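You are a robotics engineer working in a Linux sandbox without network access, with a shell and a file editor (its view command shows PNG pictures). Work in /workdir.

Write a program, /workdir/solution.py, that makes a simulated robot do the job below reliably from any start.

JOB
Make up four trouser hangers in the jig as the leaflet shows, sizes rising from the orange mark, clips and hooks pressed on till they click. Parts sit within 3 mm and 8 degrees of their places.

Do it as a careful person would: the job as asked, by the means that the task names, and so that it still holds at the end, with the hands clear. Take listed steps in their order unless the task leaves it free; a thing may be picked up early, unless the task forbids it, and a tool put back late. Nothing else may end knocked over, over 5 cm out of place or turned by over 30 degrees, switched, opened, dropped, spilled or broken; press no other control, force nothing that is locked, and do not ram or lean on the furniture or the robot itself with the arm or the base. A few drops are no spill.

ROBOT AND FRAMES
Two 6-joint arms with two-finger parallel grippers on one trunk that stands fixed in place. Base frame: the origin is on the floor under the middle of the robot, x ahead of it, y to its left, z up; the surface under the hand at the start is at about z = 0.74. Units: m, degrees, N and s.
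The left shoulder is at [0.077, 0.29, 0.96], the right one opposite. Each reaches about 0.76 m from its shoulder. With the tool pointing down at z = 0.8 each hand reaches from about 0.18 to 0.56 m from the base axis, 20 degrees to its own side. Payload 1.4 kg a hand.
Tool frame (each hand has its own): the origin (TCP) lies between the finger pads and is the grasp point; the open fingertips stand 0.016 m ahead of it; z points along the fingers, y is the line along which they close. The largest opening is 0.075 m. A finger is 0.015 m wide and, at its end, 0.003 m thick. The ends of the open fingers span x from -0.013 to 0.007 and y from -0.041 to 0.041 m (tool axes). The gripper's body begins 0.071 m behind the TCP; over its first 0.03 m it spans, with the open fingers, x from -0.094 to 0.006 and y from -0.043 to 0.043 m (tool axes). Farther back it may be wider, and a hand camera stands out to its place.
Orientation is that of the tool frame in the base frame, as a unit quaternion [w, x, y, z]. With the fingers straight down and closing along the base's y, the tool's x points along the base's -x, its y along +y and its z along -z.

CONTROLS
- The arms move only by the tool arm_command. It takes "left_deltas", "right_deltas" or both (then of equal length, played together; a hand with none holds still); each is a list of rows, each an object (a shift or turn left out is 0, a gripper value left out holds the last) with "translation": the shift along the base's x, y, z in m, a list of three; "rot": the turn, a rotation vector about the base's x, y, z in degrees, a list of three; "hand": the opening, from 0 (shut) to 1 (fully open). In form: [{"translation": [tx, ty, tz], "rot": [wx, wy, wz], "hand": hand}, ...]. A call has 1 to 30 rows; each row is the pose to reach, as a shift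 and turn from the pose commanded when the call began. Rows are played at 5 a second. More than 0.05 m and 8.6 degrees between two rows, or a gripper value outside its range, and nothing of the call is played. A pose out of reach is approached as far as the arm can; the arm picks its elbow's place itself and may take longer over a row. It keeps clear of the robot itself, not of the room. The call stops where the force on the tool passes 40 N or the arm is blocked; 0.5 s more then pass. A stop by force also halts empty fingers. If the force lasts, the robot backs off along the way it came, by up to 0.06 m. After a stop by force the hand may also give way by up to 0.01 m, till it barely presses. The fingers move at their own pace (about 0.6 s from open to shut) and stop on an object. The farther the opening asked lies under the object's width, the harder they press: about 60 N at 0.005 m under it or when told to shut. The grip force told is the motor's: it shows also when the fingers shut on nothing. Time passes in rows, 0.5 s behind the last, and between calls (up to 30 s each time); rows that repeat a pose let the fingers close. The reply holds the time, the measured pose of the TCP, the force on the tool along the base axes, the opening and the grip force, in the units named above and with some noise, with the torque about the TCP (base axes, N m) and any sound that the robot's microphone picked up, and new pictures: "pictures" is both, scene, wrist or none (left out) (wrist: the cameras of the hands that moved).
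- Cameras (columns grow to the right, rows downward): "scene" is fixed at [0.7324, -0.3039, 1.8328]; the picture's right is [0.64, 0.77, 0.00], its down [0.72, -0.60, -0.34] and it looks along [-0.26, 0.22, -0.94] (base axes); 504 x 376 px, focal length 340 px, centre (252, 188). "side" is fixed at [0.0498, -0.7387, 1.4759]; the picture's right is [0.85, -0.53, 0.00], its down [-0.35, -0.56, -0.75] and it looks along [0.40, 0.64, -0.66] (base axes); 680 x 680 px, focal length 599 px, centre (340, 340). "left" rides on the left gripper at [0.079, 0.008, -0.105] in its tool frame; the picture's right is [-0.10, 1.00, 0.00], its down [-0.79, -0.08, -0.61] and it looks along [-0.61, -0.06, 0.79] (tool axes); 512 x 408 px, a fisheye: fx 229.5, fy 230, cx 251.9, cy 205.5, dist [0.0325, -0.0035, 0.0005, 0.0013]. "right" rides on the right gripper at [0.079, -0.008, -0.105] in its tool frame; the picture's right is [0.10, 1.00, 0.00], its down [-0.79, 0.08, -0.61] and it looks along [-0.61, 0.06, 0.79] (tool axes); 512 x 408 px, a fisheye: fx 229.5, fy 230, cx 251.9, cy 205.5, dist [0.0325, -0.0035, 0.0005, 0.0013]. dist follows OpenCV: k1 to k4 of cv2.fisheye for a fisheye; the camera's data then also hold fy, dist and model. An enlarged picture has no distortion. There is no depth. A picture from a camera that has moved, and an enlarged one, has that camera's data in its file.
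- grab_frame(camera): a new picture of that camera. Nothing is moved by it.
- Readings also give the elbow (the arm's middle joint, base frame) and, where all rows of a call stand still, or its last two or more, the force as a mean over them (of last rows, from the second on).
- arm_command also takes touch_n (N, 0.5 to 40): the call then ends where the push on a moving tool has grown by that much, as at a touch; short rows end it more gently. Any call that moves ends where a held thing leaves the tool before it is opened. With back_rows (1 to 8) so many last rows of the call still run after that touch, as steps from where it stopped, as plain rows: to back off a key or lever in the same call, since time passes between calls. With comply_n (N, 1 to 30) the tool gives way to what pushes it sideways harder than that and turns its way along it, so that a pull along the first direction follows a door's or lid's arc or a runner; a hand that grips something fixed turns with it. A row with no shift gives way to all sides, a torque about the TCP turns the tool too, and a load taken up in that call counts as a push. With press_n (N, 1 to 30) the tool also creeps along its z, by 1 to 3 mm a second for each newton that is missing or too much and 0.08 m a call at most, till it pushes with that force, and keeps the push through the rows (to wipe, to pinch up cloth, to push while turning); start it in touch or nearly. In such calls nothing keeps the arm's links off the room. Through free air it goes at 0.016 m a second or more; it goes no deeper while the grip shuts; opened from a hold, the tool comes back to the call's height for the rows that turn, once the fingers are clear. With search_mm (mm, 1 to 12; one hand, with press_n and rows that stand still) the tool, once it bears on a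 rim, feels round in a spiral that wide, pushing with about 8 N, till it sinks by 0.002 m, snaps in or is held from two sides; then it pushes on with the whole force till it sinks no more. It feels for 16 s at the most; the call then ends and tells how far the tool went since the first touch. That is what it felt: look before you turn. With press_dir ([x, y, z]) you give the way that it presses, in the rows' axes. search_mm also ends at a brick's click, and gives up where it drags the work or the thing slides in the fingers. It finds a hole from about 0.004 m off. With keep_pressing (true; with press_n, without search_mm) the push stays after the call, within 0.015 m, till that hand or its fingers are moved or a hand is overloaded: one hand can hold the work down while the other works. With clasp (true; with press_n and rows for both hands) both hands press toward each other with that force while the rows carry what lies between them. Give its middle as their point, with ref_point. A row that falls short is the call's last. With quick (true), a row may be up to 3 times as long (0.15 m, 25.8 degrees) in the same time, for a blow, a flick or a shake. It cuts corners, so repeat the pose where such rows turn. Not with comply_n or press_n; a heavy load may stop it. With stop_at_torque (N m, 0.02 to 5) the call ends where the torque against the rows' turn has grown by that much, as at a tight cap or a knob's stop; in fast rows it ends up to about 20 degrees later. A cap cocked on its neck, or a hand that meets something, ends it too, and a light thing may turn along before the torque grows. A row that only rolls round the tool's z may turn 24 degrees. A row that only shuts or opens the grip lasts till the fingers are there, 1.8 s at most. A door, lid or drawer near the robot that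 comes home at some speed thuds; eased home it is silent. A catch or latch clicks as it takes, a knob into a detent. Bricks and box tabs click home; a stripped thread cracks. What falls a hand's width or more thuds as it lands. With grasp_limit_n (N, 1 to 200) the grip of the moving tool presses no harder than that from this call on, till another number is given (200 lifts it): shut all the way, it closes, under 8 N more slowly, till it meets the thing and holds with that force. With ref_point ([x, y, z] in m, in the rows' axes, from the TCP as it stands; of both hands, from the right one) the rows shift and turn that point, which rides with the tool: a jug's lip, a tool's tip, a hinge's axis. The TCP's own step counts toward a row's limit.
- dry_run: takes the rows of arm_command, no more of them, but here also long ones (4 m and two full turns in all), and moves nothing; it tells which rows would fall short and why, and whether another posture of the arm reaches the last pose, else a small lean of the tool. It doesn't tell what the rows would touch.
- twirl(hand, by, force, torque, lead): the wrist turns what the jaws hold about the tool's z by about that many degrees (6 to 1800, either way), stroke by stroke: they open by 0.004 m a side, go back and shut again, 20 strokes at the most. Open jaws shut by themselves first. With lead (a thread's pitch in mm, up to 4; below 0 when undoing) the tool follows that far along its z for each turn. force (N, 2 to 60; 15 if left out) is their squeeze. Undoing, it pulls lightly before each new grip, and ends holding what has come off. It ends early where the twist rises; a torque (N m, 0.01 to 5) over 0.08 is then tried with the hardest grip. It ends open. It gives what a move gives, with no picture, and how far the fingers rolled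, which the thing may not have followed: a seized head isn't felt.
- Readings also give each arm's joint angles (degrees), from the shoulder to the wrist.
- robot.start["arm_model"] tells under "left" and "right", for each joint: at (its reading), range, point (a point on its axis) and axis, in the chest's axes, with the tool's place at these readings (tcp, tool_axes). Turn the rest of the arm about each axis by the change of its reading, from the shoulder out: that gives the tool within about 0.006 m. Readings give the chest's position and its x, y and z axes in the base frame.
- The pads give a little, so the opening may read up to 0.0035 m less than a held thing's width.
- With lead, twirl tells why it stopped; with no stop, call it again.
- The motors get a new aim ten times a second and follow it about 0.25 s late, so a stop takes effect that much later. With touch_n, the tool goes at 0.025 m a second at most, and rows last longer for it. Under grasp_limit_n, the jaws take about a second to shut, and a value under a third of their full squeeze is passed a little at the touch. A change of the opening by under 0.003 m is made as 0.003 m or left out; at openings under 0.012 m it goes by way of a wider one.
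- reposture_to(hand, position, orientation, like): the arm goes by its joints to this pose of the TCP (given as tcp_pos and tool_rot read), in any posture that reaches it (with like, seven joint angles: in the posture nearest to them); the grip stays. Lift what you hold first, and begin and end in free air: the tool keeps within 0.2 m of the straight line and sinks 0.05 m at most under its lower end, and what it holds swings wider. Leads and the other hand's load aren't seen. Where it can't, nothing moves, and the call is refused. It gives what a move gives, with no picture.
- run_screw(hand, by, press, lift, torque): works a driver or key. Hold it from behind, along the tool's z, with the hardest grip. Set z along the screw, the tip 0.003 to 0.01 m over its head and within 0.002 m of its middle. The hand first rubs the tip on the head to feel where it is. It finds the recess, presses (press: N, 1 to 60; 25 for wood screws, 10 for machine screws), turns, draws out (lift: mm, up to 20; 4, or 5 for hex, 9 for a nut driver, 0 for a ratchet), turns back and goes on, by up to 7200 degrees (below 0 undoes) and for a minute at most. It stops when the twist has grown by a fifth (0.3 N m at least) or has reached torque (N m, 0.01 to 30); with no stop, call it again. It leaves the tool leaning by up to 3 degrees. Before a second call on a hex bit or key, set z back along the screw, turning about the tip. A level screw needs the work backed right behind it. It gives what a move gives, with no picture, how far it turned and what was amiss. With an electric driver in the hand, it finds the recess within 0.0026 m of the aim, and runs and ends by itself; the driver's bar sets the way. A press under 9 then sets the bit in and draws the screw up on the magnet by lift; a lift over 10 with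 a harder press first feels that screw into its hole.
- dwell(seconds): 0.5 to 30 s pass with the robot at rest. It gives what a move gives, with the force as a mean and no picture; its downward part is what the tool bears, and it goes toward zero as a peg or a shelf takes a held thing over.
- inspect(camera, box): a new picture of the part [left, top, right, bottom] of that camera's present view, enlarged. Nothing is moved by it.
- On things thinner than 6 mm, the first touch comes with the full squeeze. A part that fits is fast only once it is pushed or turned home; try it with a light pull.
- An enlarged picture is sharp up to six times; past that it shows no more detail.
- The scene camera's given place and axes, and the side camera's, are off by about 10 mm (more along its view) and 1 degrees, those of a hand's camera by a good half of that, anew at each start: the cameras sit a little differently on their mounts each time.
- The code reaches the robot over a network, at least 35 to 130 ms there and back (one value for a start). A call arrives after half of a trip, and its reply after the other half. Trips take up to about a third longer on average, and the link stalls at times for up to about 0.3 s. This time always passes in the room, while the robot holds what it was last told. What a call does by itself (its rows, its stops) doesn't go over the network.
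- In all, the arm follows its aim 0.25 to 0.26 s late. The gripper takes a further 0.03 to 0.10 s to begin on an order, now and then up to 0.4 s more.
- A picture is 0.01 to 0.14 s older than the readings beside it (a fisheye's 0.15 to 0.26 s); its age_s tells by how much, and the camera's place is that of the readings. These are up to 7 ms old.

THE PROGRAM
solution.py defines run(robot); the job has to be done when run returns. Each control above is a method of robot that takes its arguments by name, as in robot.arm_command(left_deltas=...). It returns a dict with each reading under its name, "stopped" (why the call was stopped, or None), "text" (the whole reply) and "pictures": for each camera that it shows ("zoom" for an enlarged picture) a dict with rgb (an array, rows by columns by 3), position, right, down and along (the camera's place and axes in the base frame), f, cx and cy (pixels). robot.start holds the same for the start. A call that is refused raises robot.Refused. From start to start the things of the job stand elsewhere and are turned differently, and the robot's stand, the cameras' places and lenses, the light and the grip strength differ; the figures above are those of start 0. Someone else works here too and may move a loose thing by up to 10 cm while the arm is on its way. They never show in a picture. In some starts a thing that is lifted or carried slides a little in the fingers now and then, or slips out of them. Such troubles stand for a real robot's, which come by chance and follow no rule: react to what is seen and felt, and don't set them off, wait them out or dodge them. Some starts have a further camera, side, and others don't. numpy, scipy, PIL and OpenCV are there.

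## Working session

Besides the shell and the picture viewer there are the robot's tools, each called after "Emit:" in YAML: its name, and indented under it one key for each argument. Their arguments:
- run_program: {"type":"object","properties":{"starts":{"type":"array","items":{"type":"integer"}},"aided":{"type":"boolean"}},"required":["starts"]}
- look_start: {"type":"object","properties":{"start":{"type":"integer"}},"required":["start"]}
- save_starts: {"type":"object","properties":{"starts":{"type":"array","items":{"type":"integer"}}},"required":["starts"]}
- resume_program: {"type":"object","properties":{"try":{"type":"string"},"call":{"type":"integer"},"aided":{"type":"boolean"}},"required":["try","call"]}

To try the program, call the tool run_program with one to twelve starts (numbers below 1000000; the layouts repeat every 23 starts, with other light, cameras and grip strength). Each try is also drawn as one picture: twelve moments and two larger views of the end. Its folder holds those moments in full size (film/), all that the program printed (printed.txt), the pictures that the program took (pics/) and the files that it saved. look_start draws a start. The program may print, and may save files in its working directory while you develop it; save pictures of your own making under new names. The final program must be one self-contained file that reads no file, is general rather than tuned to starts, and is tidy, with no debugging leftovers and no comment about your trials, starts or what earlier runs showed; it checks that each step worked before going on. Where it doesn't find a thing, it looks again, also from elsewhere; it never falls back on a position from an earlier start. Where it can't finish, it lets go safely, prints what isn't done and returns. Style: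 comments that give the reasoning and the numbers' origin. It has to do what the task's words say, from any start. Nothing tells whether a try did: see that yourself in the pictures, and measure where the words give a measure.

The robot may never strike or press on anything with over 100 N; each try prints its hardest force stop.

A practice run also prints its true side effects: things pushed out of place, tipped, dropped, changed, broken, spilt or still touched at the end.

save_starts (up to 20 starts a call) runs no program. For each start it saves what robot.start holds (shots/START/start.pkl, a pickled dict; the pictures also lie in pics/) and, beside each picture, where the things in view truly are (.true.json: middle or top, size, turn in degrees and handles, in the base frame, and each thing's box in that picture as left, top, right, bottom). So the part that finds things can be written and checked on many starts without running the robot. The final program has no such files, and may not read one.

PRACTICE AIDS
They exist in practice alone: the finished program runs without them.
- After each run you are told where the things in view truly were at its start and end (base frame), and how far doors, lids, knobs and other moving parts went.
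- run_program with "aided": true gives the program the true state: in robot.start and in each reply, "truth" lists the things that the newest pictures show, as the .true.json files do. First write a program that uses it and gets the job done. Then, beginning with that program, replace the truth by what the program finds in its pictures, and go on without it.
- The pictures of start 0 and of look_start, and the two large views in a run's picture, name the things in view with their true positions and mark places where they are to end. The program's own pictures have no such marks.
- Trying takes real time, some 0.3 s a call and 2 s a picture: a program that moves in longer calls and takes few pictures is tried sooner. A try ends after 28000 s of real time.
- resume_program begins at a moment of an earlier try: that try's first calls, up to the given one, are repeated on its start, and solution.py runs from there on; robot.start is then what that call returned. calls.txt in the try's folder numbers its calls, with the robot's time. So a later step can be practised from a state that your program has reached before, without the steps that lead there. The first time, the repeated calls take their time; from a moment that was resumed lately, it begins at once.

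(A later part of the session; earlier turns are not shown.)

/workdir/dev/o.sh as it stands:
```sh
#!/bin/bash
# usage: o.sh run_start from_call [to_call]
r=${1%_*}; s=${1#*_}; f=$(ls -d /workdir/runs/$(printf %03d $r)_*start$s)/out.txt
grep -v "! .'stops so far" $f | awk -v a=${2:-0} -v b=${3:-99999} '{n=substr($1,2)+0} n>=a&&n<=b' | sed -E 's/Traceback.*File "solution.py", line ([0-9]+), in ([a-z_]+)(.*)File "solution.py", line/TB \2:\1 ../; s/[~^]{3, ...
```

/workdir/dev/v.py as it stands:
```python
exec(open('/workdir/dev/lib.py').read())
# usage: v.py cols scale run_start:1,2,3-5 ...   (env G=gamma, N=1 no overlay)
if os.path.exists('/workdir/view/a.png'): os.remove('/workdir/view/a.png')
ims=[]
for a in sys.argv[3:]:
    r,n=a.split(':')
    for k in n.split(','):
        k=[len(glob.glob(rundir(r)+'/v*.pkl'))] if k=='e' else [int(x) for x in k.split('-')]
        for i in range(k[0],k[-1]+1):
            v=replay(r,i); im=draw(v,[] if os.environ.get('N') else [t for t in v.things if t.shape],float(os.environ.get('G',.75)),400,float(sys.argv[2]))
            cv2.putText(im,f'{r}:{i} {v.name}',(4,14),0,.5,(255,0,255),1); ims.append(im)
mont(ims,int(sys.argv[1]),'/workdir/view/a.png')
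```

Emit:
run_program:
  starts: [184,185,186,188,190,193,194,195,196,197,198,204]

```text
start 184: the program ran to its end; ended at 1645 s after 923 calls; force stops 0; side effects: none; picture: runs/037_start184/film.png
truly, at the start (base frame, m): hanger bar middle [0.385, 0.255, 0.768], turned -90.0 degrees; yellow size marker middle [0.651, -0.236, 0.757], turned 93.0 degrees; hanger bar middle [0.437, 0.255, 0.768], turned -90.0 degrees; green size marker middle [0.318, -0.187, 0.75], turned 100.0 degrees; hanger bar middle [0.489, 0.255, 0.768], turned -90.0 degrees; blue size marker middle [0.564, -0.311, 0.757], turned -67.0 degrees; hanger bar middle [0.348, 0.313, 0.768], turned 91.0 degrees; red size marker middle [0.679, -0.193, 0.757], turned -35.0 degrees; trouser clip middle [0.53, -0.216, 0.758], turned -116.0 degrees; trouser clip middle [0.651, -0.463, 0.757], turned -43.0 degrees; swivel hook middle [0.609, 0.203, 0.755], turned -144.0 degrees; trouser clip middle [0.331, -0.029, 0.755], turned 53.0 degrees; trouser clip middle [0.52, -0.341, 0.758], turned -49.0 degrees; swivel hook middle [0.349, 0.099, 0.755], turned -13.0 degrees; trouser clip middle [0.417, -0.46, 0.757], turned -170.0 degrees; trouser clip middle [0.439, -0.319, 0.758], turned 173.0 degrees
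truly, at the end (base frame, m): hanger bar middle [0.44, -0.035, 0.808], turned -90.0 degrees; yellow size marker middle [0.439, -0.035, 0.818], turned 93.0 degrees; hanger bar middle [0.5, -0.035, 0.808], turned -90.0 degrees; green size marker middle [0.5, -0.036, 0.818], turned -45.0 degrees; hanger bar middle [0.56, -0.036, 0.808], turned -90.0 degrees; blue size marker middle [0.559, -0.036, 0.818], turned -97.0 degrees; hanger bar middle [0.62, -0.036, 0.808], turned 90.0 degrees; red size marker middle [0.619, -0.036, 0.818], turned -48.0 degrees; trouser clip middle [0.5, -0.11, 0.795], turned -90.0 degrees; trouser clip middle [0.44, -0.11, 0.795], turned -90.0 degrees; swivel hook middle [0.5, -0.036, 0.86], turned -90.0 degrees; trouser clip middle [0.56, -0.111, 0.795], turned -90.0 degrees; trouser clip middle [0.5, 0.04, 0.795], turned -90.0 degrees; swivel hook middle [0.56, -0.036, 0.86], turned -92.0 degrees; trouser clip middle [0.439, 0.04, 0.795], turned -90.0 degrees; trouser clip middle [0.559, 0.039, 0.795], turned -90.0 degrees
Four hangers are made up.

start 185: the program ran to its end; ended at 2017 s after 1150 calls; force stops 0; side effects: none; picture: runs/037_start185/film.png
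truly, at the start (base frame, m): hanger bar middle [0.404, 0.458, 0.768], turned -91.0 degrees; yellow size marker middle [0.564, -0.175, 0.757], turned -172.0 degrees; hanger bar middle [0.72, 0.341, 0.75], turned -91.0 degrees; green size marker middle [0.37, 0.017, 0.757], turned 178.0 degrees; hanger bar middle [0.489, 0.405, 0.768], turned -90.0 degrees; blue size marker middle [0.531, -0.113, 0.757], turned -173.0 degrees; hanger bar middle [0.541, 0.405, 0.768], turned -90.0 degrees; red size marker middle [0.644, -0.201, 0.757], turned 48.0 degrees; trouser clip middle [0.461, -0.239, 0.758], turned -59.0 degrees; trouser clip middle [0.664, -0.131, 0.757], turned 70.0 degrees; swivel hook middle [0.339, 0.488, 0.752], turned -95.0 degrees; trouser clip middle [0.354, -0.126, 0.758], turned 33.0 degrees; trouser clip middle [0.664, -0.304, 0.757], turned -39.0 degrees; swivel hook middle [0.671, 0.501, 0.751], turned -46.0 degrees; trouser clip middle [0.324, -0.061, 0.749], turned -175.0 degrees; trouser clip middle [0.348, -0.23, 0.757], turned -131.0 degrees
truly, at the end (base frame, m): hanger bar middle [0.619, 0.116, 0.808], turned -90.0 degrees; yellow size marker middle [0.439, 0.115, 0.818], turned -113.0 degrees; hanger bar middle [0.439, 0.115, 0.808], turned -90.0 degrees; green size marker middle [0.499, 0.115, 0.818], turned 179.0 degrees; hanger bar middle [0.56, 0.115, 0.808], turned -90.0 degrees; blue size marker middle [0.559, 0.116, 0.818], turned -174.0 degrees; hanger bar middle [0.5, 0.115, 0.808], turned -90.0 degrees; red size marker middle [0.619, 0.117, 0.818], turned 78.0 degrees; trouser clip middle [0.559, 0.19, 0.795], turned -90.0 degrees; trouser clip middle [0.5, 0.04, 0.795], turned 90.0 degrees; swivel hook middle [0.56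, 0.115, 0.86], turned -89.0 degrees; trouser clip middle [0.619, 0.191, 0.795], turned -90.0 degrees; trouser clip middle [0.56, 0.04, 0.795], turned 90.0 degrees; swivel hook middle [0.439, 0.115, 0.86], turned -90.0 degrees; trouser clip middle [0.439, 0.04, 0.795], turned -90.0 degrees; trouser clip middle [0.5, 0.19, 0.795], turned -90.0 degrees
Four hangers are made up.

start 186: the program ran to its end; ended at 2204 s after 1245 calls; force stops 0; side effects: none; picture: runs/037_start186/film.png
truly, at the start (base frame, m): hanger bar middle [0.385, 0.305, 0.768], turned -90.0 degrees; yellow size marker middle [0.54, -0.278, 0.757], turned 50.0 degrees; hanger bar middle [0.719, 0.244, 0.75], turned 86.0 degrees; green size marker middle [0.528, -0.323, 0.757], turned -86.0 degrees; hanger bar middle [0.489, 0.305, 0.768], turned -90.0 degrees; blue size marker middle [0.36, -0.192, 0.757], turned 8.0 degrees; hanger bar middle [0.541, 0.305, 0.768], turned -90.0 degrees; red size marker middle [0.641, -0.205, 0.757], turned 115.0 degrees; trouser clip middle [0.364, -0.051, 0.758], turned 99.0 degrees; trouser clip middle [0.683, -0.083, 0.757], turned 81.0 degrees; swivel hook middle [0.68, 0.424, 0.751], turned -62.0 degrees; trouser clip middle [0.339, -0.302, 0.757], turned -107.0 degrees; trouser clip middle [0.628, -0.296, 0.758], turned -54.0 degrees; swivel hook middle [0.421, 0.322, 0.755], turned 16.0 degrees; trouser clip middle [0.54, -0.176, 0.758], turned -112.0 degrees; trouser clip middle [0.351, -0.377, 0.758], turned 104.0 degrees
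truly, at the end (base frame, m): hanger bar middle [0.62, 0.015, 0.808], turned -90.0 degrees; yellow size marker middle [0.44, 0.015, 0.818], turned 58.0 degrees; hanger bar middle [0.439, 0.015, 0.808], turned -90.0 degrees; green size marker middle [0.499, 0.015, 0.818], turned -6.0 degrees; hanger bar middle [0.56, 0.016, 0.808], turned -90.0 degrees; blue size marker middle [0.559, 0.016, 0.818], turned 46.0 degrees; hanger bar middle [0.499, 0.015, 0.808], turned -90.0 degrees; red size marker middle [0.62, 0.015, 0.818], turned 153.0 degrees; trouser clip middle [0.56, 0.091, 0.795], turned 90.0 degrees; trouser clip middle [0.499, -0.06, 0.795], turned -90.0 degrees; swivel hook middle [0.499, 0.014, 0.86], turned -89.0 degrees; trouser clip middle [0.62, -0.06, 0.795], turned -90.0 degrees; trouser clip middle [0.439, -0.06, 0.795], turned -90.0 degrees; swivel hook middle [0.439, 0.015, 0.86], turned -90.0 degrees; trouser clip middle [0.439, 0.09, 0.795], turned -90.0 degrees; trouser clip middle [0.499, 0.09, 0.795], turned -90.0 degrees
Four hangers are made up.

start 188: the program ran to its end; ended at 1792 s after 1115 calls; force stops 0; side effects: none; picture: runs/037_start188/film.png
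truly, at the start (base frame, m): hanger bar middle [0.254, 0.186, 0.75], turned 78.0 degrees; yellow size marker middle [0.431, -0.326, 0.757], turned 54.0 degrees; hanger bar middle [0.387, 0.255, 0.768], turned -90.0 degrees; green size marker middle [0.443, -0.21, 0.757], turned -117.0 degrees; hanger bar middle [0.439, 0.255, 0.768], turned -90.0 degrees; blue size marker middle [0.321, -0.221, 0.757], turned -115.0 degrees; hanger bar middle [0.491, 0.255, 0.768], turned -90.0 degrees; red size marker middle [0.324, -0.276, 0.757], turned -162.0 degrees; trouser clip middle [0.473, -0.336, 0.758], turned 97.0 degrees; trouser clip middle [0.598, -0.374, 0.758], turned 171.0 degrees; swivel hook middle [0.64, 0.317, 0.749], turned -11.0 degrees; trouser clip middle [0.322, -0.407, 0.758], turned 161.0 degrees; trouser clip middle [0.414, -0.254, 0.758], turned -111.0 degrees; swivel hook middle [0.343, 0.34, 0.756], turned -47.0 degrees; trouser clip middle [0.524, -0.389, 0.758], turned -18.0 degrees; trouser clip middle [0.586, -0.278, 0.758], turned 10.0 degrees
truly, at the end (base frame, m): hanger bar middle [0.39, -0.035, 0.808], turned 90.0 degrees; yellow size marker middle [0.389, -0.035, 0.818], turned 52.0 degrees; hanger bar middle [0.45, -0.035, 0.808], turned -90.0 degrees; green size marker middle [0.45, -0.035, 0.818], turned -116.0 degrees; hanger bar middle [0.57, -0.035, 0.808], turned -90.0 degrees; blue size marker middle [0.511, -0.034, 0.818], turned -87.0 degrees; hanger bar middle [0.51, -0.034, 0.808], turned -90.0 degrees; red size marker middle [0.569, -0.035, 0.818], turned -101.0 degrees; trouser clip middle [0.57, 0.04, 0.795], turned -90.0 degrees; trouser clip middle [0.39, -0.11, 0.795], turned -90.0 degrees; swivel hook middle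 [0.39, -0.035, 0.86], turned -89.0 degrees; trouser clip middle [0.45, -0.11, 0.795], turned -90.0 degrees; trouser clip middle [0.39, 0.04, 0.795], turned -90.0 degrees; swivel hook middle [0.57, -0.035, 0.86], turned -87.0 degrees; trouser clip middle [0.449, 0.04, 0.795], turned -90.0 degrees; trouser clip middle [0.51, -0.109, 0.795], turned -90.0 degrees
Four hangers are made up.

start 190: the program ran to its end; ended at 1813 s after 1097 calls; force stops 0; side effects: none; picture: runs/037_start190/film.png
truly, at the start (base frame, m): hanger bar middle [0.285, 0.255, 0.768], turned -90.0 degrees; yellow size marker middle [0.259, -0.343, 0.757], turned -11.0 degrees; hanger bar middle [0.23, 0.255, 0.759], turned 90.0 degrees; green size marker middle [0.262, -0.072, 0.757], turned 76.0 degrees; hanger bar middle [0.389, 0.255, 0.768], turned -90.0 degrees; blue size marker middle [0.347, -0.453, 0.757], turned 135.0 degrees; hanger bar middle [0.441, 0.255, 0.768], turned -90.0 degrees; red size marker middle [0.357, -0.24, 0.757], turned 67.0 degrees; trouser clip middle [0.332, -0.295, 0.758], turned 157.0 degrees; trouser clip middle [0.261, 0.049, 0.758], turned -109.0 degrees; swivel hook middle [0.478, 0.132, 0.755], turned -50.0 degrees; trouser clip middle [0.223, -0.285, 0.753], turned -169.0 degrees; trouser clip middle [0.231, -0.418, 0.755], turned 133.0 degrees; swivel hook middle [0.586, 0.141, 0.749], turned -164.0 degrees; trouser clip middle [0.447, -0.311, 0.758], turned -170.0 degrees; trouser clip middle [0.404, -0.236, 0.758], turned 132.0 degrees
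truly, at the end (base frame, m): hanger bar middle [0.52, -0.035, 0.808], turned -90.0 degrees; yellow size marker middle [0.34, -0.035, 0.818], turned -6.0 degrees; hanger bar middle [0.34, -0.035, 0.808], turned -90.0 degrees; green size marker middle [0.399, -0.035, 0.818], turned -45.0 degrees; hanger bar middle [0.46, -0.034, 0.808], turned -90.0 degrees; blue size marker middle [0.461, -0.034, 0.818], turned 148.0 degrees; hanger bar middle [0.4, -0.034, 0.808], turned -90.0 degrees; red size marker middle [0.52, -0.036, 0.818], turned 61.0 degrees; trouser clip middle [0.4, 0.041, 0.795], turned -90.0 degrees; trouser clip middle [0.52, -0.11, 0.795], turned -90.0 degrees; swivel hook middle [0.46, -0.034, 0.86], turned -91.0 degrees; trouser clip middle [0.34, -0.11, 0.795], turned -90.0 degrees; trouser clip middle [0.46, -0.109, 0.795], turned -90.0 degrees; swivel hook middle [0.34, -0.036, 0.86], turned -89.0 degrees; trouser clip middle [0.34, 0.04, 0.795], turned -90.0 degrees; trouser clip middle [0.4, -0.109, 0.795], turned 90.0 degrees
Four hangers are made up.

start 193: the program ran to its end; ended at 3338 s after 1938 calls; force stops 0; side effects: none; picture: runs/037_start193/film.png
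truly, at the start (base frame, m): hanger bar middle [0.235, 0.305, 0.768], turned -90.0 degrees; yellow size marker middle [0.406, -0.2, 0.757], turned -110.0 degrees; hanger bar middle [0.287, 0.305, 0.768], turned -90.0 degrees; green size marker middle [0.518, -0.383, 0.757], turned 39.0 degrees; hanger bar middle [0.339, 0.305, 0.768], turned -90.0 degrees; blue size marker middle [0.55, -0.31, 0.75], turned 84.0 degrees; hanger bar middle [0.391, 0.305, 0.768], turned -90.0 degrees; red size marker middle [0.524, 0.013, 0.757], turned -133.0 degrees; trouser clip middle [0.297, -0.314, 0.758], turned 157.0 degrees; trouser clip middle [0.179, -0.006, 0.754], turned 161.0 degrees; swivel hook middle [0.502, 0.385, 0.755], turned 171.0 degrees; trouser clip middle [0.403, -0.356, 0.758], turned -2.0 degrees; trouser clip middle [0.211, -0.13, 0.758], turned -167.0 degrees; swivel hook middle [0.444, 0.334, 0.755], turned -150.0 degrees; trouser clip middle [0.506, -0.2, 0.758], turned -92.0 degrees; trouser clip middle [0.371, -0.265, 0.758], turned 20.0 degrees
truly, at the end (base frame, m): hanger bar middle [0.29, 0.014, 0.808], turned 90.0 degrees; yellow size marker middle [0.291, 0.014, 0.818], turned -84.0 degrees; hanger bar middle [0.35, 0.014, 0.808], turned -90.0 degrees; green size marker middle [0.35, 0.014, 0.818], turned 42.0 degrees; hanger bar middle [0.41, 0.014, 0.808], turned -90.0 degrees; blue size marker middle [0.41, 0.014, 0.818], turned -87.0 degrees; hanger bar middle [0.47, 0.015, 0.808], turned -90.0 degrees; red size marker middle [0.47, 0.015, 0.818], turned -63.0 degrees; trouser clip middle [0.47, -0.06, 0.795], turned -90.0 degrees; trouser clip middle [0.29, -0.061, 0.795], turned -90.0 degrees; swivel hook middle [0.41, 0.014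, 0.86], turned -93.0 degrees; trouser clip middle [0.35, 0.089, 0.795], turned -90.0 degrees; trouser clip middle [0.35, -0.061, 0.795], turned -90.0 degrees; swivel hook middle [0.35, 0.014, 0.86], turned -90.0 degrees; trouser clip middle [0.41, 0.089, 0.795], turned -90.0 degrees; trouser clip middle [0.29, 0.089, 0.795], turned -90.0 degrees
Stopped, as the hook 1 could not be fitted. Not done: hook 1.

start 194: the program ran to its end; ended at 1873 s after 1016 calls; force stops 0; side effects: none; picture: runs/037_start194/film.png
truly, at the start (base frame, m): hanger bar middle [0.294, 0.245, 0.768], turned 76.0 degrees; yellow size marker middle [0.279, -0.098, 0.752], turned 25.0 degrees; hanger bar middle [0.627, 0.309, 0.768], turned 83.0 degrees; green size marker middle [0.332, -0.11, 0.757], turned 35.0 degrees; hanger bar middle [0.439, 0.305, 0.768], turned -90.0 degrees; blue size marker middle [0.533, -0.307, 0.757], turned -120.0 degrees; hanger bar middle [0.491, 0.305, 0.768], turned -90.0 degrees; red size marker middle [0.35, -0.262, 0.757], turned -88.0 degrees; trouser clip middle [0.493, -0.232, 0.758], turned 121.0 degrees; trouser clip middle [0.289, -0.163, 0.757], turned -59.0 degrees; swivel hook middle [0.549, 0.222, 0.755], turned -78.0 degrees; trouser clip middle [0.462, -0.397, 0.758], turned 30.0 degrees; trouser clip middle [0.294, -0.045, 0.758], turned -160.0 degrees; swivel hook middle [0.64, -0.003, 0.752], turned 103.0 degrees; trouser clip middle [0.403, -0.406, 0.757], turned 23.0 degrees; trouser clip middle [0.459, -0.307, 0.758], turned -86.0 degrees
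truly, at the end (base frame, m): hanger bar middle [0.51, 0.016, 0.808], turned 90.0 degrees; yellow size marker middle [0.389, 0.015, 0.818], turned -163.0 degrees; hanger bar middle [0.389, 0.016, 0.808], turned 90.0 degrees; green size marker middle [0.449, 0.015, 0.818], turned -27.0 degrees; hanger bar middle [0.449, 0.015, 0.808], turned -90.0 degrees; blue size marker middle [0.51, 0.016, 0.818], turned -8.0 degrees; hanger bar middle [0.569, 0.015, 0.808], turned -90.0 degrees; red size marker middle [0.568, 0.016, 0.818], turned -145.0 degrees; trouser clip middle [0.569, 0.09, 0.795], turned 90.0 degrees; trouser clip middle [0.389, -0.059, 0.795], turned 90.0 degrees; swivel hook middle [0.449, 0.014, 0.86], turned -88.0 degrees; trouser clip middle [0.389, 0.091, 0.795], turned -90.0 degrees; trouser clip middle [0.51, 0.091, 0.795], turned -90.0 degrees; swivel hook middle [0.575, 0.038, 0.758], turned 104.0 degrees; trouser clip middle [0.449, 0.09, 0.795], turned -90.0 degrees; trouser clip middle [0.569, -0.06, 0.795], turned -90.0 degrees
Stopped, as no hand can take a hook as it lies. Not done: hook 1.

start 195: the program ran to its end; ended at 1540 s after 995 calls; force stops 0; side effects: none; picture: runs/037_start195/film.png
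truly, at the start (base frame, m): hanger bar middle [0.285, 0.305, 0.768], turned -90.0 degrees; yellow size marker middle [0.437, -0.391, 0.757], turned 5.0 degrees; hanger bar middle [0.337, 0.305, 0.768], turned -90.0 degrees; green size marker middle [0.576, -0.042, 0.757], turned -105.0 degrees; hanger bar middle [0.389, 0.305, 0.768], turned -90.0 degrees; blue size marker middle [0.341, -0.282, 0.757], turned 177.0 degrees; hanger bar middle [0.441, 0.305, 0.768], turned -90.0 degrees; red size marker middle [0.529, -0.217, 0.757], turned -122.0 degrees; trouser clip middle [0.28, -0.045, 0.758], turned -144.0 degrees; trouser clip middle [0.272, -0.149, 0.758], turned 88.0 degrees; swivel hook middle [0.575, 0.269, 0.751], turned -148.0 degrees; trouser clip middle [0.262, -0.289, 0.758], turned -179.0 degrees; trouser clip middle [0.415, -0.161, 0.758], turned -165.0 degrees; swivel hook middle [0.229, 0.288, 0.749], turned 133.0 degrees; trouser clip middle [0.404, -0.273, 0.758], turned 121.0 degrees; trouser clip middle [0.527, -0.382, 0.758], turned 106.0 degrees
truly, at the end (base frame, m): hanger bar middle [0.34, 0.015, 0.808], turned -90.0 degrees; yellow size marker middle [0.34, 0.015, 0.818], turned 76.0 degrees; hanger bar middle [0.4, 0.015, 0.808], turned -90.0 degrees; green size marker middle [0.4, 0.015, 0.818], turned -105.0 degrees; hanger bar middle [0.459, 0.015, 0.808], turned -90.0 degrees; blue size marker middle [0.459, 0.015, 0.818], turned -115.0 degrees; hanger bar middle [0.52, 0.016, 0.808], turned -90.0 degrees; red size marker middle [0.519, 0.016, 0.818], turned -128.0 degrees; trouser clip middle [0.52, -0.059, 0.795], turned -90.0 degrees; trouser clip middle [0.4, -0.06, 0.795], turned -90.0 degrees; swivel hook middle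 [0.52, 0.016, 0.86], turned -89.0 degrees; trouser clip middle [0.459, -0.06, 0.795], turned -90.0 degrees; trouser clip middle [0.34, 0.09, 0.795], turned -90.0 degrees; swivel hook middle [0.4, 0.015, 0.86], turned -91.0 degrees; trouser clip middle [0.52, 0.091, 0.795], turned 90.0 degrees; trouser clip middle [0.459, 0.09, 0.795], turned -90.0 degrees
Four hangers are made up.

start 196: the program ran to its end; ended at 1736 s after 1015 calls; force stops 0; side effects: none; picture: runs/037_start196/film.png
truly, at the start (base frame, m): hanger bar middle [0.335, 0.355, 0.768], turned -90.0 degrees; yellow size marker middle [0.609, -0.341, 0.757], turned -119.0 degrees; hanger bar middle [0.387, 0.355, 0.768], turned -90.0 degrees; green size marker middle [0.361, -0.1, 0.757], turned 106.0 degrees; hanger bar middle [0.439, 0.355, 0.768], turned -90.0 degrees; blue size marker middle [0.566, -0.341, 0.757], turned -169.0 degrees; hanger bar middle [0.64, 0.234, 0.759], turned -90.0 degrees; red size marker middle [0.46, -0.239, 0.757], turned 108.0 degrees; trouser clip middle [0.286, -0.121, 0.756], turned -73.0 degrees; trouser clip middle [0.407, -0.361, 0.758], turned -93.0 degrees; swivel hook middle [0.565, 0.24, 0.755], turned -95.0 degrees; trouser clip middle [0.622, -0.096, 0.758], turned 175.0 degrees; trouser clip middle [0.379, -0.246, 0.758], turned 85.0 degrees; swivel hook middle [0.581, 0.464, 0.755], turned -32.0 degrees; trouser clip middle [0.574, -0.194, 0.758], turned -20.0 degrees; trouser clip middle [0.48, -0.348, 0.758], turned 143.0 degrees
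truly, at the end (base frame, m): hanger bar middle [0.569, 0.066, 0.808], turned -90.0 degrees; yellow size marker middle [0.39, 0.066, 0.818], turned -113.0 degrees; hanger bar middle [0.509, 0.066, 0.808], turned -90.0 degrees; green size marker middle [0.45, 0.065, 0.818], turned 135.0 degrees; hanger bar middle [0.45, 0.065, 0.808], turned -90.0 degrees; blue size marker middle [0.508, 0.066, 0.818], turned 172.0 degrees; hanger bar middle [0.389, 0.066, 0.808], turned -90.0 degrees; red size marker middle [0.568, 0.066, 0.818], turned 69.0 degrees; trouser clip middle [0.45, -0.01, 0.795], turned -90.0 degrees; trouser clip middle [0.45, 0.14, 0.795], turned -90.0 degrees; swivel hook middle [0.389, 0.066, 0.86], turned -93.0 degrees; trouser clip middle [0.39, -0.009, 0.795], turned -90.0 degrees; trouser clip middle [0.569, 0.141, 0.795], turned -90.0 degrees; swivel hook middle [0.45, 0.065, 0.86], turned -90.0 degrees; trouser clip middle [0.389, 0.141, 0.795], turned -90.0 degrees; trouser clip middle [0.509, 0.141, 0.795], turned -89.0 degrees
Four hangers are made up.

start 197: the program ran to its end; ended at 2003 s after 1278 calls; force stops 0; side effects: none; picture: runs/037_start197/film.png
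truly, at the start (base frame, m): hanger bar middle [0.385, 0.305, 0.768], turned -90.0 degrees; yellow size marker middle [0.516, -0.346, 0.757], turned 127.0 degrees; hanger bar middle [0.437, 0.305, 0.768], turned -90.0 degrees; green size marker middle [0.534, -0.292, 0.757], turned 31.0 degrees; hanger bar middle [0.489, 0.305, 0.768], turned -90.0 degrees; blue size marker middle [0.651, -0.273, 0.757], turned 176.0 degrees; hanger bar middle [0.303, 0.113, 0.75], turned 86.0 degrees; red size marker middle [0.549, -0.188, 0.757], turned 7.0 degrees; trouser clip middle [0.546, -0.253, 0.758], turned 7.0 degrees; trouser clip middle [0.494, -0.149, 0.758], turned 170.0 degrees; swivel hook middle [0.686, 0.433, 0.75], turned 34.0 degrees; trouser clip middle [0.361, -0.038, 0.758], turned -37.0 degrees; trouser clip middle [0.671, -0.404, 0.757], turned 114.0 degrees; swivel hook middle [0.659, 0.363, 0.755], turned -110.0 degrees; trouser clip middle [0.359, -0.266, 0.758], turned -29.0 degrees; trouser clip middle [0.345, -0.381, 0.757], turned -100.0 degrees
truly, at the end (base frame, m): hanger bar middle [0.499, 0.015, 0.808], turned -90.0 degrees; yellow size marker middle [0.44, 0.015, 0.818], turned -162.0 degrees; hanger bar middle [0.559, 0.014, 0.808], turned -90.0 degrees; green size marker middle [0.499, 0.016, 0.818], turned -6.0 degrees; hanger bar middle [0.62, 0.015, 0.808], turned -90.0 degrees; blue size marker middle [0.56, 0.014, 0.818], turned -155.0 degrees; hanger bar middle [0.44, 0.015, 0.808], turned 90.0 degrees; red size marker middle [0.619, 0.015, 0.818], turned -6.0 degrees; trouser clip middle [0.44, 0.09, 0.795], turned -90.0 degrees; trouser clip middle [0.5, -0.06, 0.795], turned 90.0 degrees; swivel hook middle [0.499, 0.015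, 0.86], turned -87.0 degrees; trouser clip middle [0.499, 0.09, 0.795], turned -90.0 degrees; trouser clip middle [0.559, -0.061, 0.795], turned 90.0 degrees; swivel hook middle [0.62, 0.015, 0.86], turned -89.0 degrees; trouser clip middle [0.62, -0.06, 0.795], turned 90.0 degrees; trouser clip middle [0.559, 0.089, 0.795], turned -90.0 degrees
Four hangers are made up.

start 198: the program ran to its end; ended at 1598 s after 1012 calls; force stops 0; side effects: none; picture: runs/037_start198/film.png
truly, at the start (base frame, m): hanger bar middle [0.295, 0.236, 0.768], turned 92.0 degrees; yellow size marker middle [0.5, -0.293, 0.757], turned -53.0 degrees; hanger bar middle [0.387, 0.305, 0.768], turned -90.0 degrees; green size marker middle [0.476, -0.244, 0.757], turned -45.0 degrees; hanger bar middle [0.439, 0.305, 0.768], turned -90.0 degrees; blue size marker middle [0.387, -0.233, 0.757], turned -32.0 degrees; hanger bar middle [0.491, 0.305, 0.768], turned -90.0 degrees; red size marker middle [0.402, -0.179, 0.757], turned 52.0 degrees; trouser clip middle [0.62, -0.243, 0.758], turned -80.0 degrees; trouser clip middle [0.316, -0.065, 0.758], turned 27.0 degrees; swivel hook middle [0.569, 0.429, 0.754], turned -127.0 degrees; trouser clip middle [0.618, -0.174, 0.758], turned -10.0 degrees; trouser clip middle [0.596, -0.369, 0.758], turned -91.0 degrees; swivel hook middle [0.581, 0.371, 0.755], turned -60.0 degrees; trouser clip middle [0.513, -0.175, 0.758], turned -47.0 degrees; trouser clip middle [0.275, -0.118, 0.754], turned 41.0 degrees
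truly, at the end (base frame, m): hanger bar middle [0.449, 0.014, 0.808], turned 90.0 degrees; yellow size marker middle [0.389, 0.016, 0.818], turned -42.0 degrees; hanger bar middle [0.569, 0.015, 0.808], turned -90.0 degrees; green size marker middle [0.449, 0.014, 0.818], turned 84.0 degrees; hanger bar middle [0.51, 0.015, 0.808], turned -90.0 degrees; blue size marker middle [0.51, 0.015, 0.818], turned 77.0 degrees; hanger bar middle [0.39, 0.016, 0.808], turned -90.0 degrees; red size marker middle [0.57, 0.015, 0.818], turned 45.0 degrees; trouser clip middle [0.39, 0.091, 0.795], turned -90.0 degrees; trouser clip middle [0.51, 0.09, 0.795], turned -90.0 degrees; swivel hook middle [0.39, 0.015, 0.86], turned -90.0 degrees; trouser clip middle [0.449, -0.061, 0.795], turned -90.0 degrees; trouser clip middle [0.449, 0.089, 0.795], turned -90.0 degrees; swivel hook middle [0.51, 0.015, 0.86], turned -90.0 degrees; trouser clip middle [0.569, 0.09, 0.795], turned -90.0 degrees; trouser clip middle [0.569, -0.06, 0.795], turned -90.0 degrees
Four hangers are made up.

start 204: the program ran to its end; ended at 1840 s after 1021 calls; force stops 0; side effects: none; picture: runs/037_start204/film.png
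truly, at the start (base frame, m): hanger bar middle [0.33, 0.159, 0.759], turned -88.0 degrees; yellow size marker middle [0.556, -0.296, 0.757], turned -35.0 degrees; hanger bar middle [0.437, 0.255, 0.768], turned -90.0 degrees; green size marker middle [0.703, -0.033, 0.75], turned 91.0 degrees; hanger bar middle [0.489, 0.255, 0.768], turned -90.0 degrees; blue size marker middle [0.548, -0.475, 0.752], turned -116.0 degrees; hanger bar middle [0.541, 0.255, 0.768], turned -90.0 degrees; red size marker middle [0.655, -0.463, 0.757], turned 169.0 degrees; trouser clip middle [0.364, -0.012, 0.758], turned -49.0 degrees; trouser clip middle [0.629, -0.202, 0.758], turned -31.0 degrees; swivel hook middle [0.673, 0.194, 0.754], turned -152.0 degrees; trouser clip middle [0.552, -0.204, 0.758], turned -60.0 degrees; trouser clip middle [0.566, -0.384, 0.758], turned 7.0 degrees; swivel hook middle [0.581, 0.201, 0.755], turned 147.0 degrees; trouser clip middle [0.499, -0.215, 0.758], turned -138.0 degrees; trouser clip middle [0.374, -0.107, 0.758], turned -177.0 degrees
truly, at the end (base frame, m): hanger bar middle [0.5, -0.035, 0.808], turned -90.0 degrees; yellow size marker middle [0.439, -0.036, 0.818], turned -36.0 degrees; hanger bar middle [0.62, -0.035, 0.808], turned -90.0 degrees; green size marker middle [0.5, -0.035, 0.818], turned -15.0 degrees; hanger bar middle [0.56, -0.035, 0.808], turned -90.0 degrees; blue size marker middle [0.559, -0.036, 0.818], turned 0.0 degrees; hanger bar middle [0.44, -0.036, 0.808], turned -90.0 degrees; red size marker middle [0.619, -0.035, 0.818], turned -151.0 degrees; trouser clip middle [0.44, 0.039, 0.795], turned -90.0 degrees; trouser clip middle [0.5, -0.11, 0.795], turned -90.0 degrees; swivel hook middle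 [0.44, -0.036, 0.86], turned -90.0 degrees; trouser clip middle [0.5, 0.04, 0.795], turned -90.0 degrees; trouser clip middle [0.56, -0.11, 0.795], turned 90.0 degrees; swivel hook middle [0.62, -0.035, 0.86], turned -89.0 degrees; trouser clip middle [0.62, -0.11, 0.795], turned -90.0 degrees; trouser clip middle [0.56, 0.04, 0.795], turned 90.0 degrees
Four hangers are made up.
```

```bash
cd /workdir; grep -n "===" runs/037_start193/out.txt | tail -6; W=130 dev/o.sh 37_193 $(grep "=== hook 1" runs/037_start193/out.txt | head -1 | cut -d' ' -f1 | tr -d c) | grep -E "TROUBLE|step|route|NOTE|!" | cut -c1-130 | head -70
```

```text
403:c808 p165 === hook 4
425:c850 p173 === hook 3
545:c1251 p233 === hook 2
660:c1537 p280 === hook 1
763:c1724 p323 === bar 1
777:c1747 p329 === hook 1
c1539 p281 route fit 0.9 L hold[0 0 27] w15 y74 l4 t0
c1544 p282 NOTE leaning 34 46
c1544 p283 TROUBLE a hook is hard to see pick<take_up
c1548 p284 route fit 0.0 R hold[0 0 27] w15 y89 l20 t-4
c1553 p286 TROUBLE a hook is hard to see pick<take_up
c1557 p287 route fit 0.4 L hold[0 0 27] w15 y-89 l25 t-1
c1565 p288 TROUBLE the fingers did not close on the part as planned close_on<pick<take_up
c1570 p289 route fit 0.0 L hold[0 0 27] w15 y-75 l10 t3
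c1576 p290 TROUBLE the fingers did not close on the part as planned close_on<pick<take_up
c1579 p290 NOTE afresh
c1583 p291 NOTE leaning 39 39
c1583 p292 route fit 1.6 R hold[0 0 27] w15 y89 l45 t-6
c1590 p294 TROUBLE a hook is hard to see pick<take_up
c1594 p294 NOTE leaning 41 46
c1594 p295 route fit 6.6 R hold[0 0 73] w44 y-9 l5 t9
c1599 p297 TROUBLE a hook is hard to see pick<take_up
c1603 p298 route fit 2.4 R hold[0 0 27] w15 y-75 l-20 t6
c1608 p300 TROUBLE a hook is hard to see pick<take_up
c1612 p301 route fit 2.1 R hold[0 0 27] w15 y90 l20 t4
c1618 p302 TROUBLE the fingers did not close on the part as planned close_on<pick<take_up
c1621 p302 NOTE afresh
c1626 p304 route fit 1.9 R hold[0 0 27] w15 y74 l45 t0
c1633 p305 TROUBLE the fingers did not close on the part as planned close_on<pick<take_up
c1639 p306 route fit 2.2 R hold[0 0 27] w15 y-75 l-25 t6
c1646 p307 TROUBLE the fingers did not close on the part as planned close_on<pick<take_up
c1652 p307 NOTE leaning 40 36
c1652 p308 route fit 4.0 R hold[0 0 27] w15 y-75 l-25 t6
c1658 p309 TROUBLE the fingers did not close on the part as planned close_on<pick<take_up
c1664 p310 route fit 2.1 L hold[0 0 27] w15 y-75 l5 t3
c1672 p311 TROUBLE the fingers did not close on the part as planned close_on<pick<take_up
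c1675 p311 NOTE afresh
c1677 p311 NOTE propped 69 65
c1679 p313 route fit 2.2 L hold[0 0 27] w15 y-105 l20 t0
c1683 p315 TROUBLE a hook is hard to see pick<take_up
c1687 p316 route fit 3.0 L hold[0 0 27] w15 y-105 l0 t1
c1693 p317 TROUBLE the fingers did not close on the part as planned close_on<pick<take_up
c1698 p317 NOTE leaning 19 48
c1698 p318 route fit 1.3 L hold[0 0 27] w15 y-89 l-4 t4
c1704 p319 TROUBLE the fingers did not close on the part as planned close_on<pick<take_up
c1709 p320 route fit 1.6 L hold[0 0 27] w15 y75 l-20 t-4
c1716 p321 TROUBLE the fingers did not close on the part as planned close_on<pick<take_up
c1719 p321 NOTE afresh
c1722 p321 NOTE propped 65 69
c1722 p322 NOTE bar off 8.3 [9.1 4.5 -0.5]
c1724 p322 NOTE propped 56 61
c1724 p323 NOTE bar off 2.4 [6.7 2.7 -0.3]
c1726 p323 NOTE propped 64 63
c1726 p324 route fit 0.5 L hold[0 -26 12] w7 y-90 l9 t-2
c1736 p326 step fit 0.0 L hold[0 -26 12] w7 y-90 l9 t0
c1749 p330 route fit 0.0 L hold[0 0 27] w15 y-89 l20 t2
c1754 p331 TROUBLE the fingers did not close on the part as planned close_on<pick<take_up
c1760 p332 route fit 0.0 R hold[0 0 27] w15 y90 l10 t-2
c1768 p333 TROUBLE the fingers did not close on the part as planned close_on<pick<take_up
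c1774 p334 route fit 0.6 L hold[0 0 27] w15 y-104 l35 t2
c1781 p336 TROUBLE a hook is hard to see pick<take_up
c1785 p337 route fit 1.1 L hold[0 0 27] w15 y-105 l-5 t0
c1792 p338 TROUBLE the fingers did not close on the part as planned close_on<pick<take_up
c1795 p338 NOTE afresh
c1799 p340 route fit 7.6 L hold[0 0 73] w44 y0 l5 t-3
c1803 p342 TROUBLE a hook is hard to see pick<take_up
c1807 p343 route fit 2.0 L hold[0 0 27] w15 y75 l-20 t-2
c1813 p344 TROUBLE the fingers did not close on the part as planned close_on<pick<take_up
c1819 p345 route fit 1.6 R hold[0 0 27] w15 y-74 l-5 t1
c1826 p346 TROUBLE the fingers did not close on the part as planned close_on<pick<take_up
c1831 p347 route pass 17.0 L hold[0 0 73] w44 y3 l20 t3
c1836 p348 NOTE leaning 43 44
c1836 p349 TROUBLE a hook is hard to see pick<take_up
c1838 p349 NOTE afresh
c1840 p349 NOTE propped 71 54
c1843 p351 route fit 2.0 R hold[0 0 27] w15 y90 l14 t-2
```

```bash
cd /workdir && W=150 dev/o.sh 37_194 $(grep "=== hook 1" runs/037_start194/out.txt | head -1 | cut -d' ' -f1 | tr -d c) | head -50
```

```text
c981 p187 === hook 1
c984 p187 examine hook [60 61] [-1.3 -4.6 -0.7] at [87.9 18.4 7.2] [1 -0.1 -0.1] -2.8
c984 p188 TROUBLE no hand can take a hook as it lies take_up
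c988 p188 examine hook [62 62] [0.3 0 -0.3] at [88.2 18.4 6.9] [1 -0.1 -0.1] -3.2
c988 p189 TROUBLE no hand can take a hook as it lies take_up
c992 p189 examine hook [58 57] [0.9 2.9 -0.4] at [89.1 21.3 6.5] [1 -0.1 -0.1] -3.6
c992 p190 TROUBLE no hand can take a hook as it lies take_up
c996 p190 examine hook [62 61] [0.2 -1 0] at [89.3 20.3 6.5] [1 -0.1 -0.1] -3.6
c996 p191 TROUBLE no hand can take a hook as it lies take_up
c998 p191 NOTE afresh
c1000 p191 NOTE propped 72 71
c1000 p191 examine bar [72] [-0.5 0.3 -0.5] at [-90.5 0.3 50.5] [0 -0 1] 36.1
c1000 p192 bar ok 0.8 [-0 -0.3 -0]
c1002 p192 examine hook [58 57] [0.1 0.4 -0.4] at [89.4 20.7 6.2] [1 -0.1 -0.1] -3.9
c1002 p193 TROUBLE no hand can take a hook as it lies take_up
c1006 p193 examine hook [60 59 27] [-0.5 -0.6 -0] at [88.8 20.1 6.1] [1 -0.1 -0.1] -3.9
c1006 p194 TROUBLE no hand can take a hook as it lies take_up
c1010 p194 examine hook [62 62] [-1.3 -1.9 -0] at [87.5 18.2 6.1] [1 -0.1 -0.1] -4.1
c1010 p195 TROUBLE no hand can take a hook as it lies take_up
c1014 p195 examine hook [62 61 8] [1.2 -0.7 -0] at [88.7 17.5 6.1] [1 -0.1 -0.1] -3.9
c1016 p197 END real 2658 s cpu 479 s
```

```bash
cd /workdir && grep -n -i "hook" runs/037_start194/out.txt | head -30 | cut -c1-170; echo; grep -E "TROUBLE|!" runs/037_start194/out.txt | head -12 | cut -c1-170
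```

```text
22:c58 p14 examine hook [62 62] [-1.5 0.5 -1.1] at [-145.7 42.4 5.2] [1 0 -0.1] -1.9
23:c60 p15 examine hook [58 59] [3.2 3.2 -0.3] at [154 -16.7 4.2] [1 0 -0.2] -0.4
24:c60 p16 === bring out hook 20
25:c62 p16 examine hook [54 55] [-1.8 -2.8 -0.2] at [152.2 -19.5 4] [1 0 -0.2] -0.7
27:c65 p17 pre hook [64 65] [-1.4 0 -0.2] [-0.6 -0 0]
29:c72 p18 held hook [64 63] [-0 0 1.2] [-4.2 -1.7 1.1]
32:c79 p19 candidate hook 0.58
33:c81 p19 examine hook [67 67] [1.2 2 -1.5] at [89.3 23 7.9] [1 -0.1 -0.1] -2.0
366:c689 p145 === hook 4
367:c691 p145 examine hook [59 57] [0.4 -1.8 -0.7] at [-145.3 40.6 4.5] [1 0 -0.1] -2.0
369:c695 p146 pre hook [51 49] [0.8 -0 -0.2] [-0.2 0.1 -0.5]
371:c701 p147 held hook [72 73] [0.8 0.9 1.3] [-0.6 -0 0.5]
373:c705 p148 offer hook [64 63] [-2.5 1.3 0.7] [0.2 0.8 1]
375:c713 p149 held hook [63 62] [1.7 -0.9 -1.1] [-0.6 -0.4 -1.9]
378:c716 p151 held hook [67 67] [-0.2 0.1 0] [0.1 -0.4 0.1]
381:c728 p153 held hook [66 66] [-1.2 0.1 -0] [0.3 1.7 0]
383:c739 p154 held hook [65 65] [-0.3 0 0.1] [-0 0.3 0.3]
385:c746 p155 held hook [65 64] [-0.3 -0 0] [0.1 0.3 0.1]
387:c757 p156 held hook [63 63] [-0.6 0 0] [-0 0.8 0.1]
389:c768 p157 held hook [65 66] [0 0.1 0] [0.1 -0.1 0.2]
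397:c782 p158 === hook 3
398:c786 p158 examine hook [66 66] [1.5 -2.6 0.5] at [167.8 119 -0.7] [1 -0.1 0.1] -0.5
400:c788 p159 pre hook [63 63] [-0.9 0.1 0] [1.3 -1.7 0.3]
402:c794 p160 held hook [65 66] [-1.8 0.7 -0.2] [4.7 -3.3 0.5]
404:c797 p161 offer hook [56 57] [-0.8 0.2 0.3] [-2.8 0.6 -0.7]
406:c805 p162 held hook [49 51] [1 -1 0.9] [0.7 -1 0.5]
408:c809 p163 offer hook [62 61] [-0.6 -1.9 -0.1] [1.1 -0.2 -1.1]
410:c816 p164 held hook [67 67] [-1.2 0.1 0.1] [-0.1 -0.1 0.4]
413:c820 p166 held hook [56 53] [-0.3 0 -0] [-0 0.4 1]
423:c839 p168 === hook 2

c73 p19 ! ['stopped in (right hand): the held thing left the tool
c73 p19 TROUBLE the right arm was stopped (stopped in row 6 (right hand): the held thing left the tool; the commanded pose is now the measured one) follow<travel<lay_down
c213 p53 ! ['heard: snap']
c263 p62 ! ['heard: snap']
c308 p71 ! ['heard: snap']
c354 p80 ! ['heard: snap']
c404 p89 ! ['heard: snap']
c450 p98 ! ['heard: snap']
c516 p108 ! ['heard: snap']
c563 p117 ! ['heard: snap']
c779 p158 ! ['heard: snap']
c836 p168 ! ['heard: snap']
```

```bash
cd /workdir && grep "survey" runs/037_start193/out.txt | cut -c1-200; W=150 dev/o.sh 37_193 850 1560 | grep -E "===|TROUBLE|examine|cand|!" | cut -c1-150 | head -90
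```

```text
c25 p1 survey ba74 ba73 ba73 ba72 cl70 cl70 cl66 cl63 cl46 cl45 cl29 cl28 ye71 gr73 bl50 re71 ho60 ho54 ho50 ho50
c850 p173 === hook 3
c852 p173 examine hook [69 69] [1.1 -0.2 -0.4] at [122.2 360.8 5.9] [1 -0 -0.1] -0.7
c887 p183 TROUBLE a hook has turned in the fingers aim<fit
c1033 p203 TROUBLE a hook does not go in thread<fit
c1181 p223 TROUBLE a hook does not go in thread<fit
c1248 p233 ! ['heard: snap']
c1251 p233 === hook 2
c1253 p233 examine hook [68 66] [-0.1 -0.4 -1] at [76.4 227.6 5] [1 0 -0.1] -1.9
c1424 p256 ! ["right ( meet the robot's body; short by 0.006 m and 2.0 degrees)"]
c1429 p256 ! ["right ( meet the robot's body; short by 0.008 m and 2.0 degrees)"]
c1436 p257 examine hook [39 38] [1.1 2.4 7.5] at [-28.9 2.4 109.5] [-0 0.1 1] 67.6
c1436 p258 TROUBLE the hook 2 is not well seated check_seat<fit
c1440 p258 examine hook [36 32] [3.7 0.5 5.6] at [-25.2 2.9 115.1] [0.1 0.1 1] 73.4
c1445 p260 examine hook [48 39] [-1.6 -1.6 0.3] at [-26.8 1.3 115.4] [-0.1 0 1] 73.4
c1445 p261 TROUBLE a hook is hard to see pick<take_up
c1449 p261 examine hook [51 45] [-0.7 1.2 0.4] at [-27.4 2.5 115.8] [0.1 0 1] 74.0
c1454 p263 examine hook [44 46] [1.4 1.6 8.1] at [-26 4.1 124] [0.1 0.1 1] 82.3
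c1454 p264 TROUBLE a hook is hard to see pick<take_up
c1458 p264 examine hook [51 36] [-4.5 0.3 0.2] at [-30.5 4.4 124.2] [-0 0.1 1] 82.3
c1466 p266 TROUBLE the fingers did not close on the part as planned close_on<pick<take_up
c1471 p266 examine bar [65] [0.6 -0.1 0.1] at [-29.4 -0 51.1] [-0 -0 1] 36.7
c1473 p267 examine hook [48 48] [-1.9 -3.2 1.4] at [-37.3 8.7 126.1] [-0.1 0.1 1] 84.3
c1480 p269 TROUBLE the fingers did not close on the part as planned close_on<pick<take_up
c1485 p269 examine hook [34 40] [-7.6 -2.4 9.5] at [-39.4 6.9 135.5] [0.1 0 1] 94.0
c1490 p271 examine hook [36 42] [0.8 -6.1 9] at [-38.6 0.8 144.5] [0.1 -0 1] 102.7
c1490 p272 TROUBLE a hook is hard to see pick<take_up
c1494 p272 examine hook [70 70] [-0.7 -1.3 -0.9] at [68.4 309.3 5.2] [1 -0 -0.1] -1.2
c1534 p280 ! ['heard: snap']
c1537 p280 === hook 1
c1539 p280 examine hook [44 55] [8.7 -0.9 -0.6] at [-29.9 -0.1 143.8] [0 0 1] 101.9
c1544 p282 examine hook [34 36] [-4.8 -5.1 1.4] at [-34.7 -5.1 145.3] [0.1 0.1 1] 103.7
c1544 p283 TROUBLE a hook is hard to see pick<take_up
c1548 p283 examine hook [52 48] [2.3 0.6 -0.2] at [-32.4 -4.5 145.1] [0.1 0.1 1] 103.5
c1553 p285 examine hook [69 70] [-0.2 0.2 -0] at [-32.6 -4.4 145] [0.1 0.1 1] 103.5
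c1553 p286 TROUBLE a hook is hard to see pick<take_up
c1557 p286 examine hook [54 53] [5.5 1.9 -0.7] at [-27.1 -2.5 144.4] [-0 0.1 1] 102.6
```

```bash
cd /workdir && W=140 dev/o.sh 37_193 1255 1446 | grep -v "held hook" | cut -c1-140; python3 dev/v.py 4 0.55 37_193:254,256,257,258,263,266,269,e
```

```text
c1255 p234 pre hook [64 63] [1 0.6 -0.2] [0.1 0.3 -0.3]
c1259 p235 closed 0.0136 0.015 [0.2 0.2 -0.1 0.2 -0 0.1] [0.6 0.8 0.8]
c1261 p236 step pass 8.5 R hold[0 0 73] w44
c1264 p236 offer hook [60 60] [-0.5 0.8 0.3] [-0.1 -0.1 0.4]
c1268 p237 closed 0.042 0.044 [0.1 0.3 -1 -0.1 -0.1 -0.1] [-0.8 -0.7 1.1]
c1271 p238 step fit 0.1 R hold[0 0 73] w44 y0 l29 t0
c1273 p238 jig right 0.64 [-1 0.7 0.8 0.1 0.1 0.3] 3
c1275 p240 target green marker [69 69] [-0.2 0.1 0.3] [0 -0.1 -0]
c1282 p241 hop [0 0 0] [-0.7 -0.6 -0] -3.2 [-0.1 -0.6 6.0]
c1289 p242 hop [0.3 0.7 0] [0.6 0.8 0.2] -2.6 [-0.9 -0.7 3.0]
c1296 p243 hop [0.9 -0.9 0] [0.9 -0.6 0.1] -2.5 [0.3 -0.8 3.4]
c1302 p244 hop [-1 1.3 0] [-0.9 1.1 -0.3] -2.7 [0.3 0.3 4.3]
c1310 p245 hop [0.2 -2 0] [1 -3.5 0.2] -3.0 [-0.7 0.1 4.5]
c1321 p246 hop [0.2 -2 0] [0.7 -2.5 -0.1] -2.7 [0.0 0.6 3.9]
c1331 p247 hop [0.4 2.3 -0] [1.5 2.7 0] -2.6 [-0.9 -1.0 3.8]
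c1342 p248 hop [-0.9 -2.2 -0] [-0.6 -2.9 0] -2.9 [-0.7 0.5 4.0]
c1349 p249 hop [-0 2.3 0] [-0.2 2 -0.2] -2.4 [-0.8 0.3 3.6]
c1358 p250 hop [-2.1 -0 0] [-1.9 0.2 -0] -2.9 [-1.0 -1.3 3.7]
c1369 p251 hop [2.2 0.7 0] [3.4 1.3 0.2] -2.7 [-0.7 0.4 3.3]
c1380 p252 hop [-2.1 -1.7 -0] [-1.9 -1.9 -0] -4.0 [0.0 -0.6 2.1]
c1391 p253 hop [2.3 -0.3 0] [2.1 -1.3 0.2] -3.2 [0.7 -0.1 3.0]
c1400 p254 hop [1.7 0.9 -0] [1.8 1.7 0.1] -4.0 [-1.2 0.3 2.3]
c1409 p255 hop [-1.6 2.6 -0] [-1.4 3.3 0] -3.6 [-0.7 -0.5 2.1]
c1418 p256 hop [-2.4 1.7 0] [-3.4 0.9 0.2] -7.8 [-0.6 0.0 0.6]
c1419 p256 down [-2.3 1 0.6 -0.1 0.2 -0.1] [-0.8 -1.1 0.1]
c1420 p256 press 4 [-2.6 -0.5 -2.4] [-1.0 -0.3 1.9]
c1421 p256 press 8 [-3.6 -0.5 -3.5] [0.2 0.3 5.6]
c1422 p256 press 12 [-4.2 -0.6 -4.3] [0.0 -0.2 10.0]
c1423 p256 press 16 [-4.7 -1.3 -5.3] [-0.2 -0.1 13.1]
c1424 p256 ! ["right ( meet the robot's body; short by 0.006 m and 2.0 degrees)"]
c1426 p256 press 4 [-1.3 0.2 -1] [0.3 1.1 7.6]
c1427 p256 press 8 [-1.7 -0.6 -2.3] [0.4 -1.0 9.5]
c1428 p256 press 12 [-2.8 -1 -3.4] [-0.5 -0.4 13.3]
c1429 p256 ! ["right ( meet the robot's body; short by 0.008 m and 2.0 degrees)"]
c1433 p256 check_seat hook [24 28] [1.3 1.2 -0.7] [-2.7 1.2 -1.1]
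c1436 p257 NOTE leaning 39 47
c1436 p257 examine hook [39 38] [1.1 2.4 7.5] at [-28.9 2.4 109.5] [-0 0.1 1] 67.6
c1436 p258 seated 7.9 [-1.9 7.8 179.3]
c1436 p258 TROUBLE the hook 2 is not well seated check_seat<fit
c1440 p258 NOTE leaning 36 45
c1440 p258 examine hook [36 32] [3.7 0.5 5.6] at [-25.2 2.9 115.1] [0.1 0.1 1] 73.4
c1440 p259 route fit 0.2 L hold[0 0 27] w15 y-105 l5 t-2
c1443 p259 pre hook [27 27] [-0.7 0.1 -0.2] [-0.1 2.5 1.2]
c1445 p260 examine hook [48 39] [-1.6 -1.6 0.3] at [-26.8 1.3 115.4] [-0.1 0 1] 73.4
c1445 p261 TROUBLE a hook is hard to see pick<take_up
```

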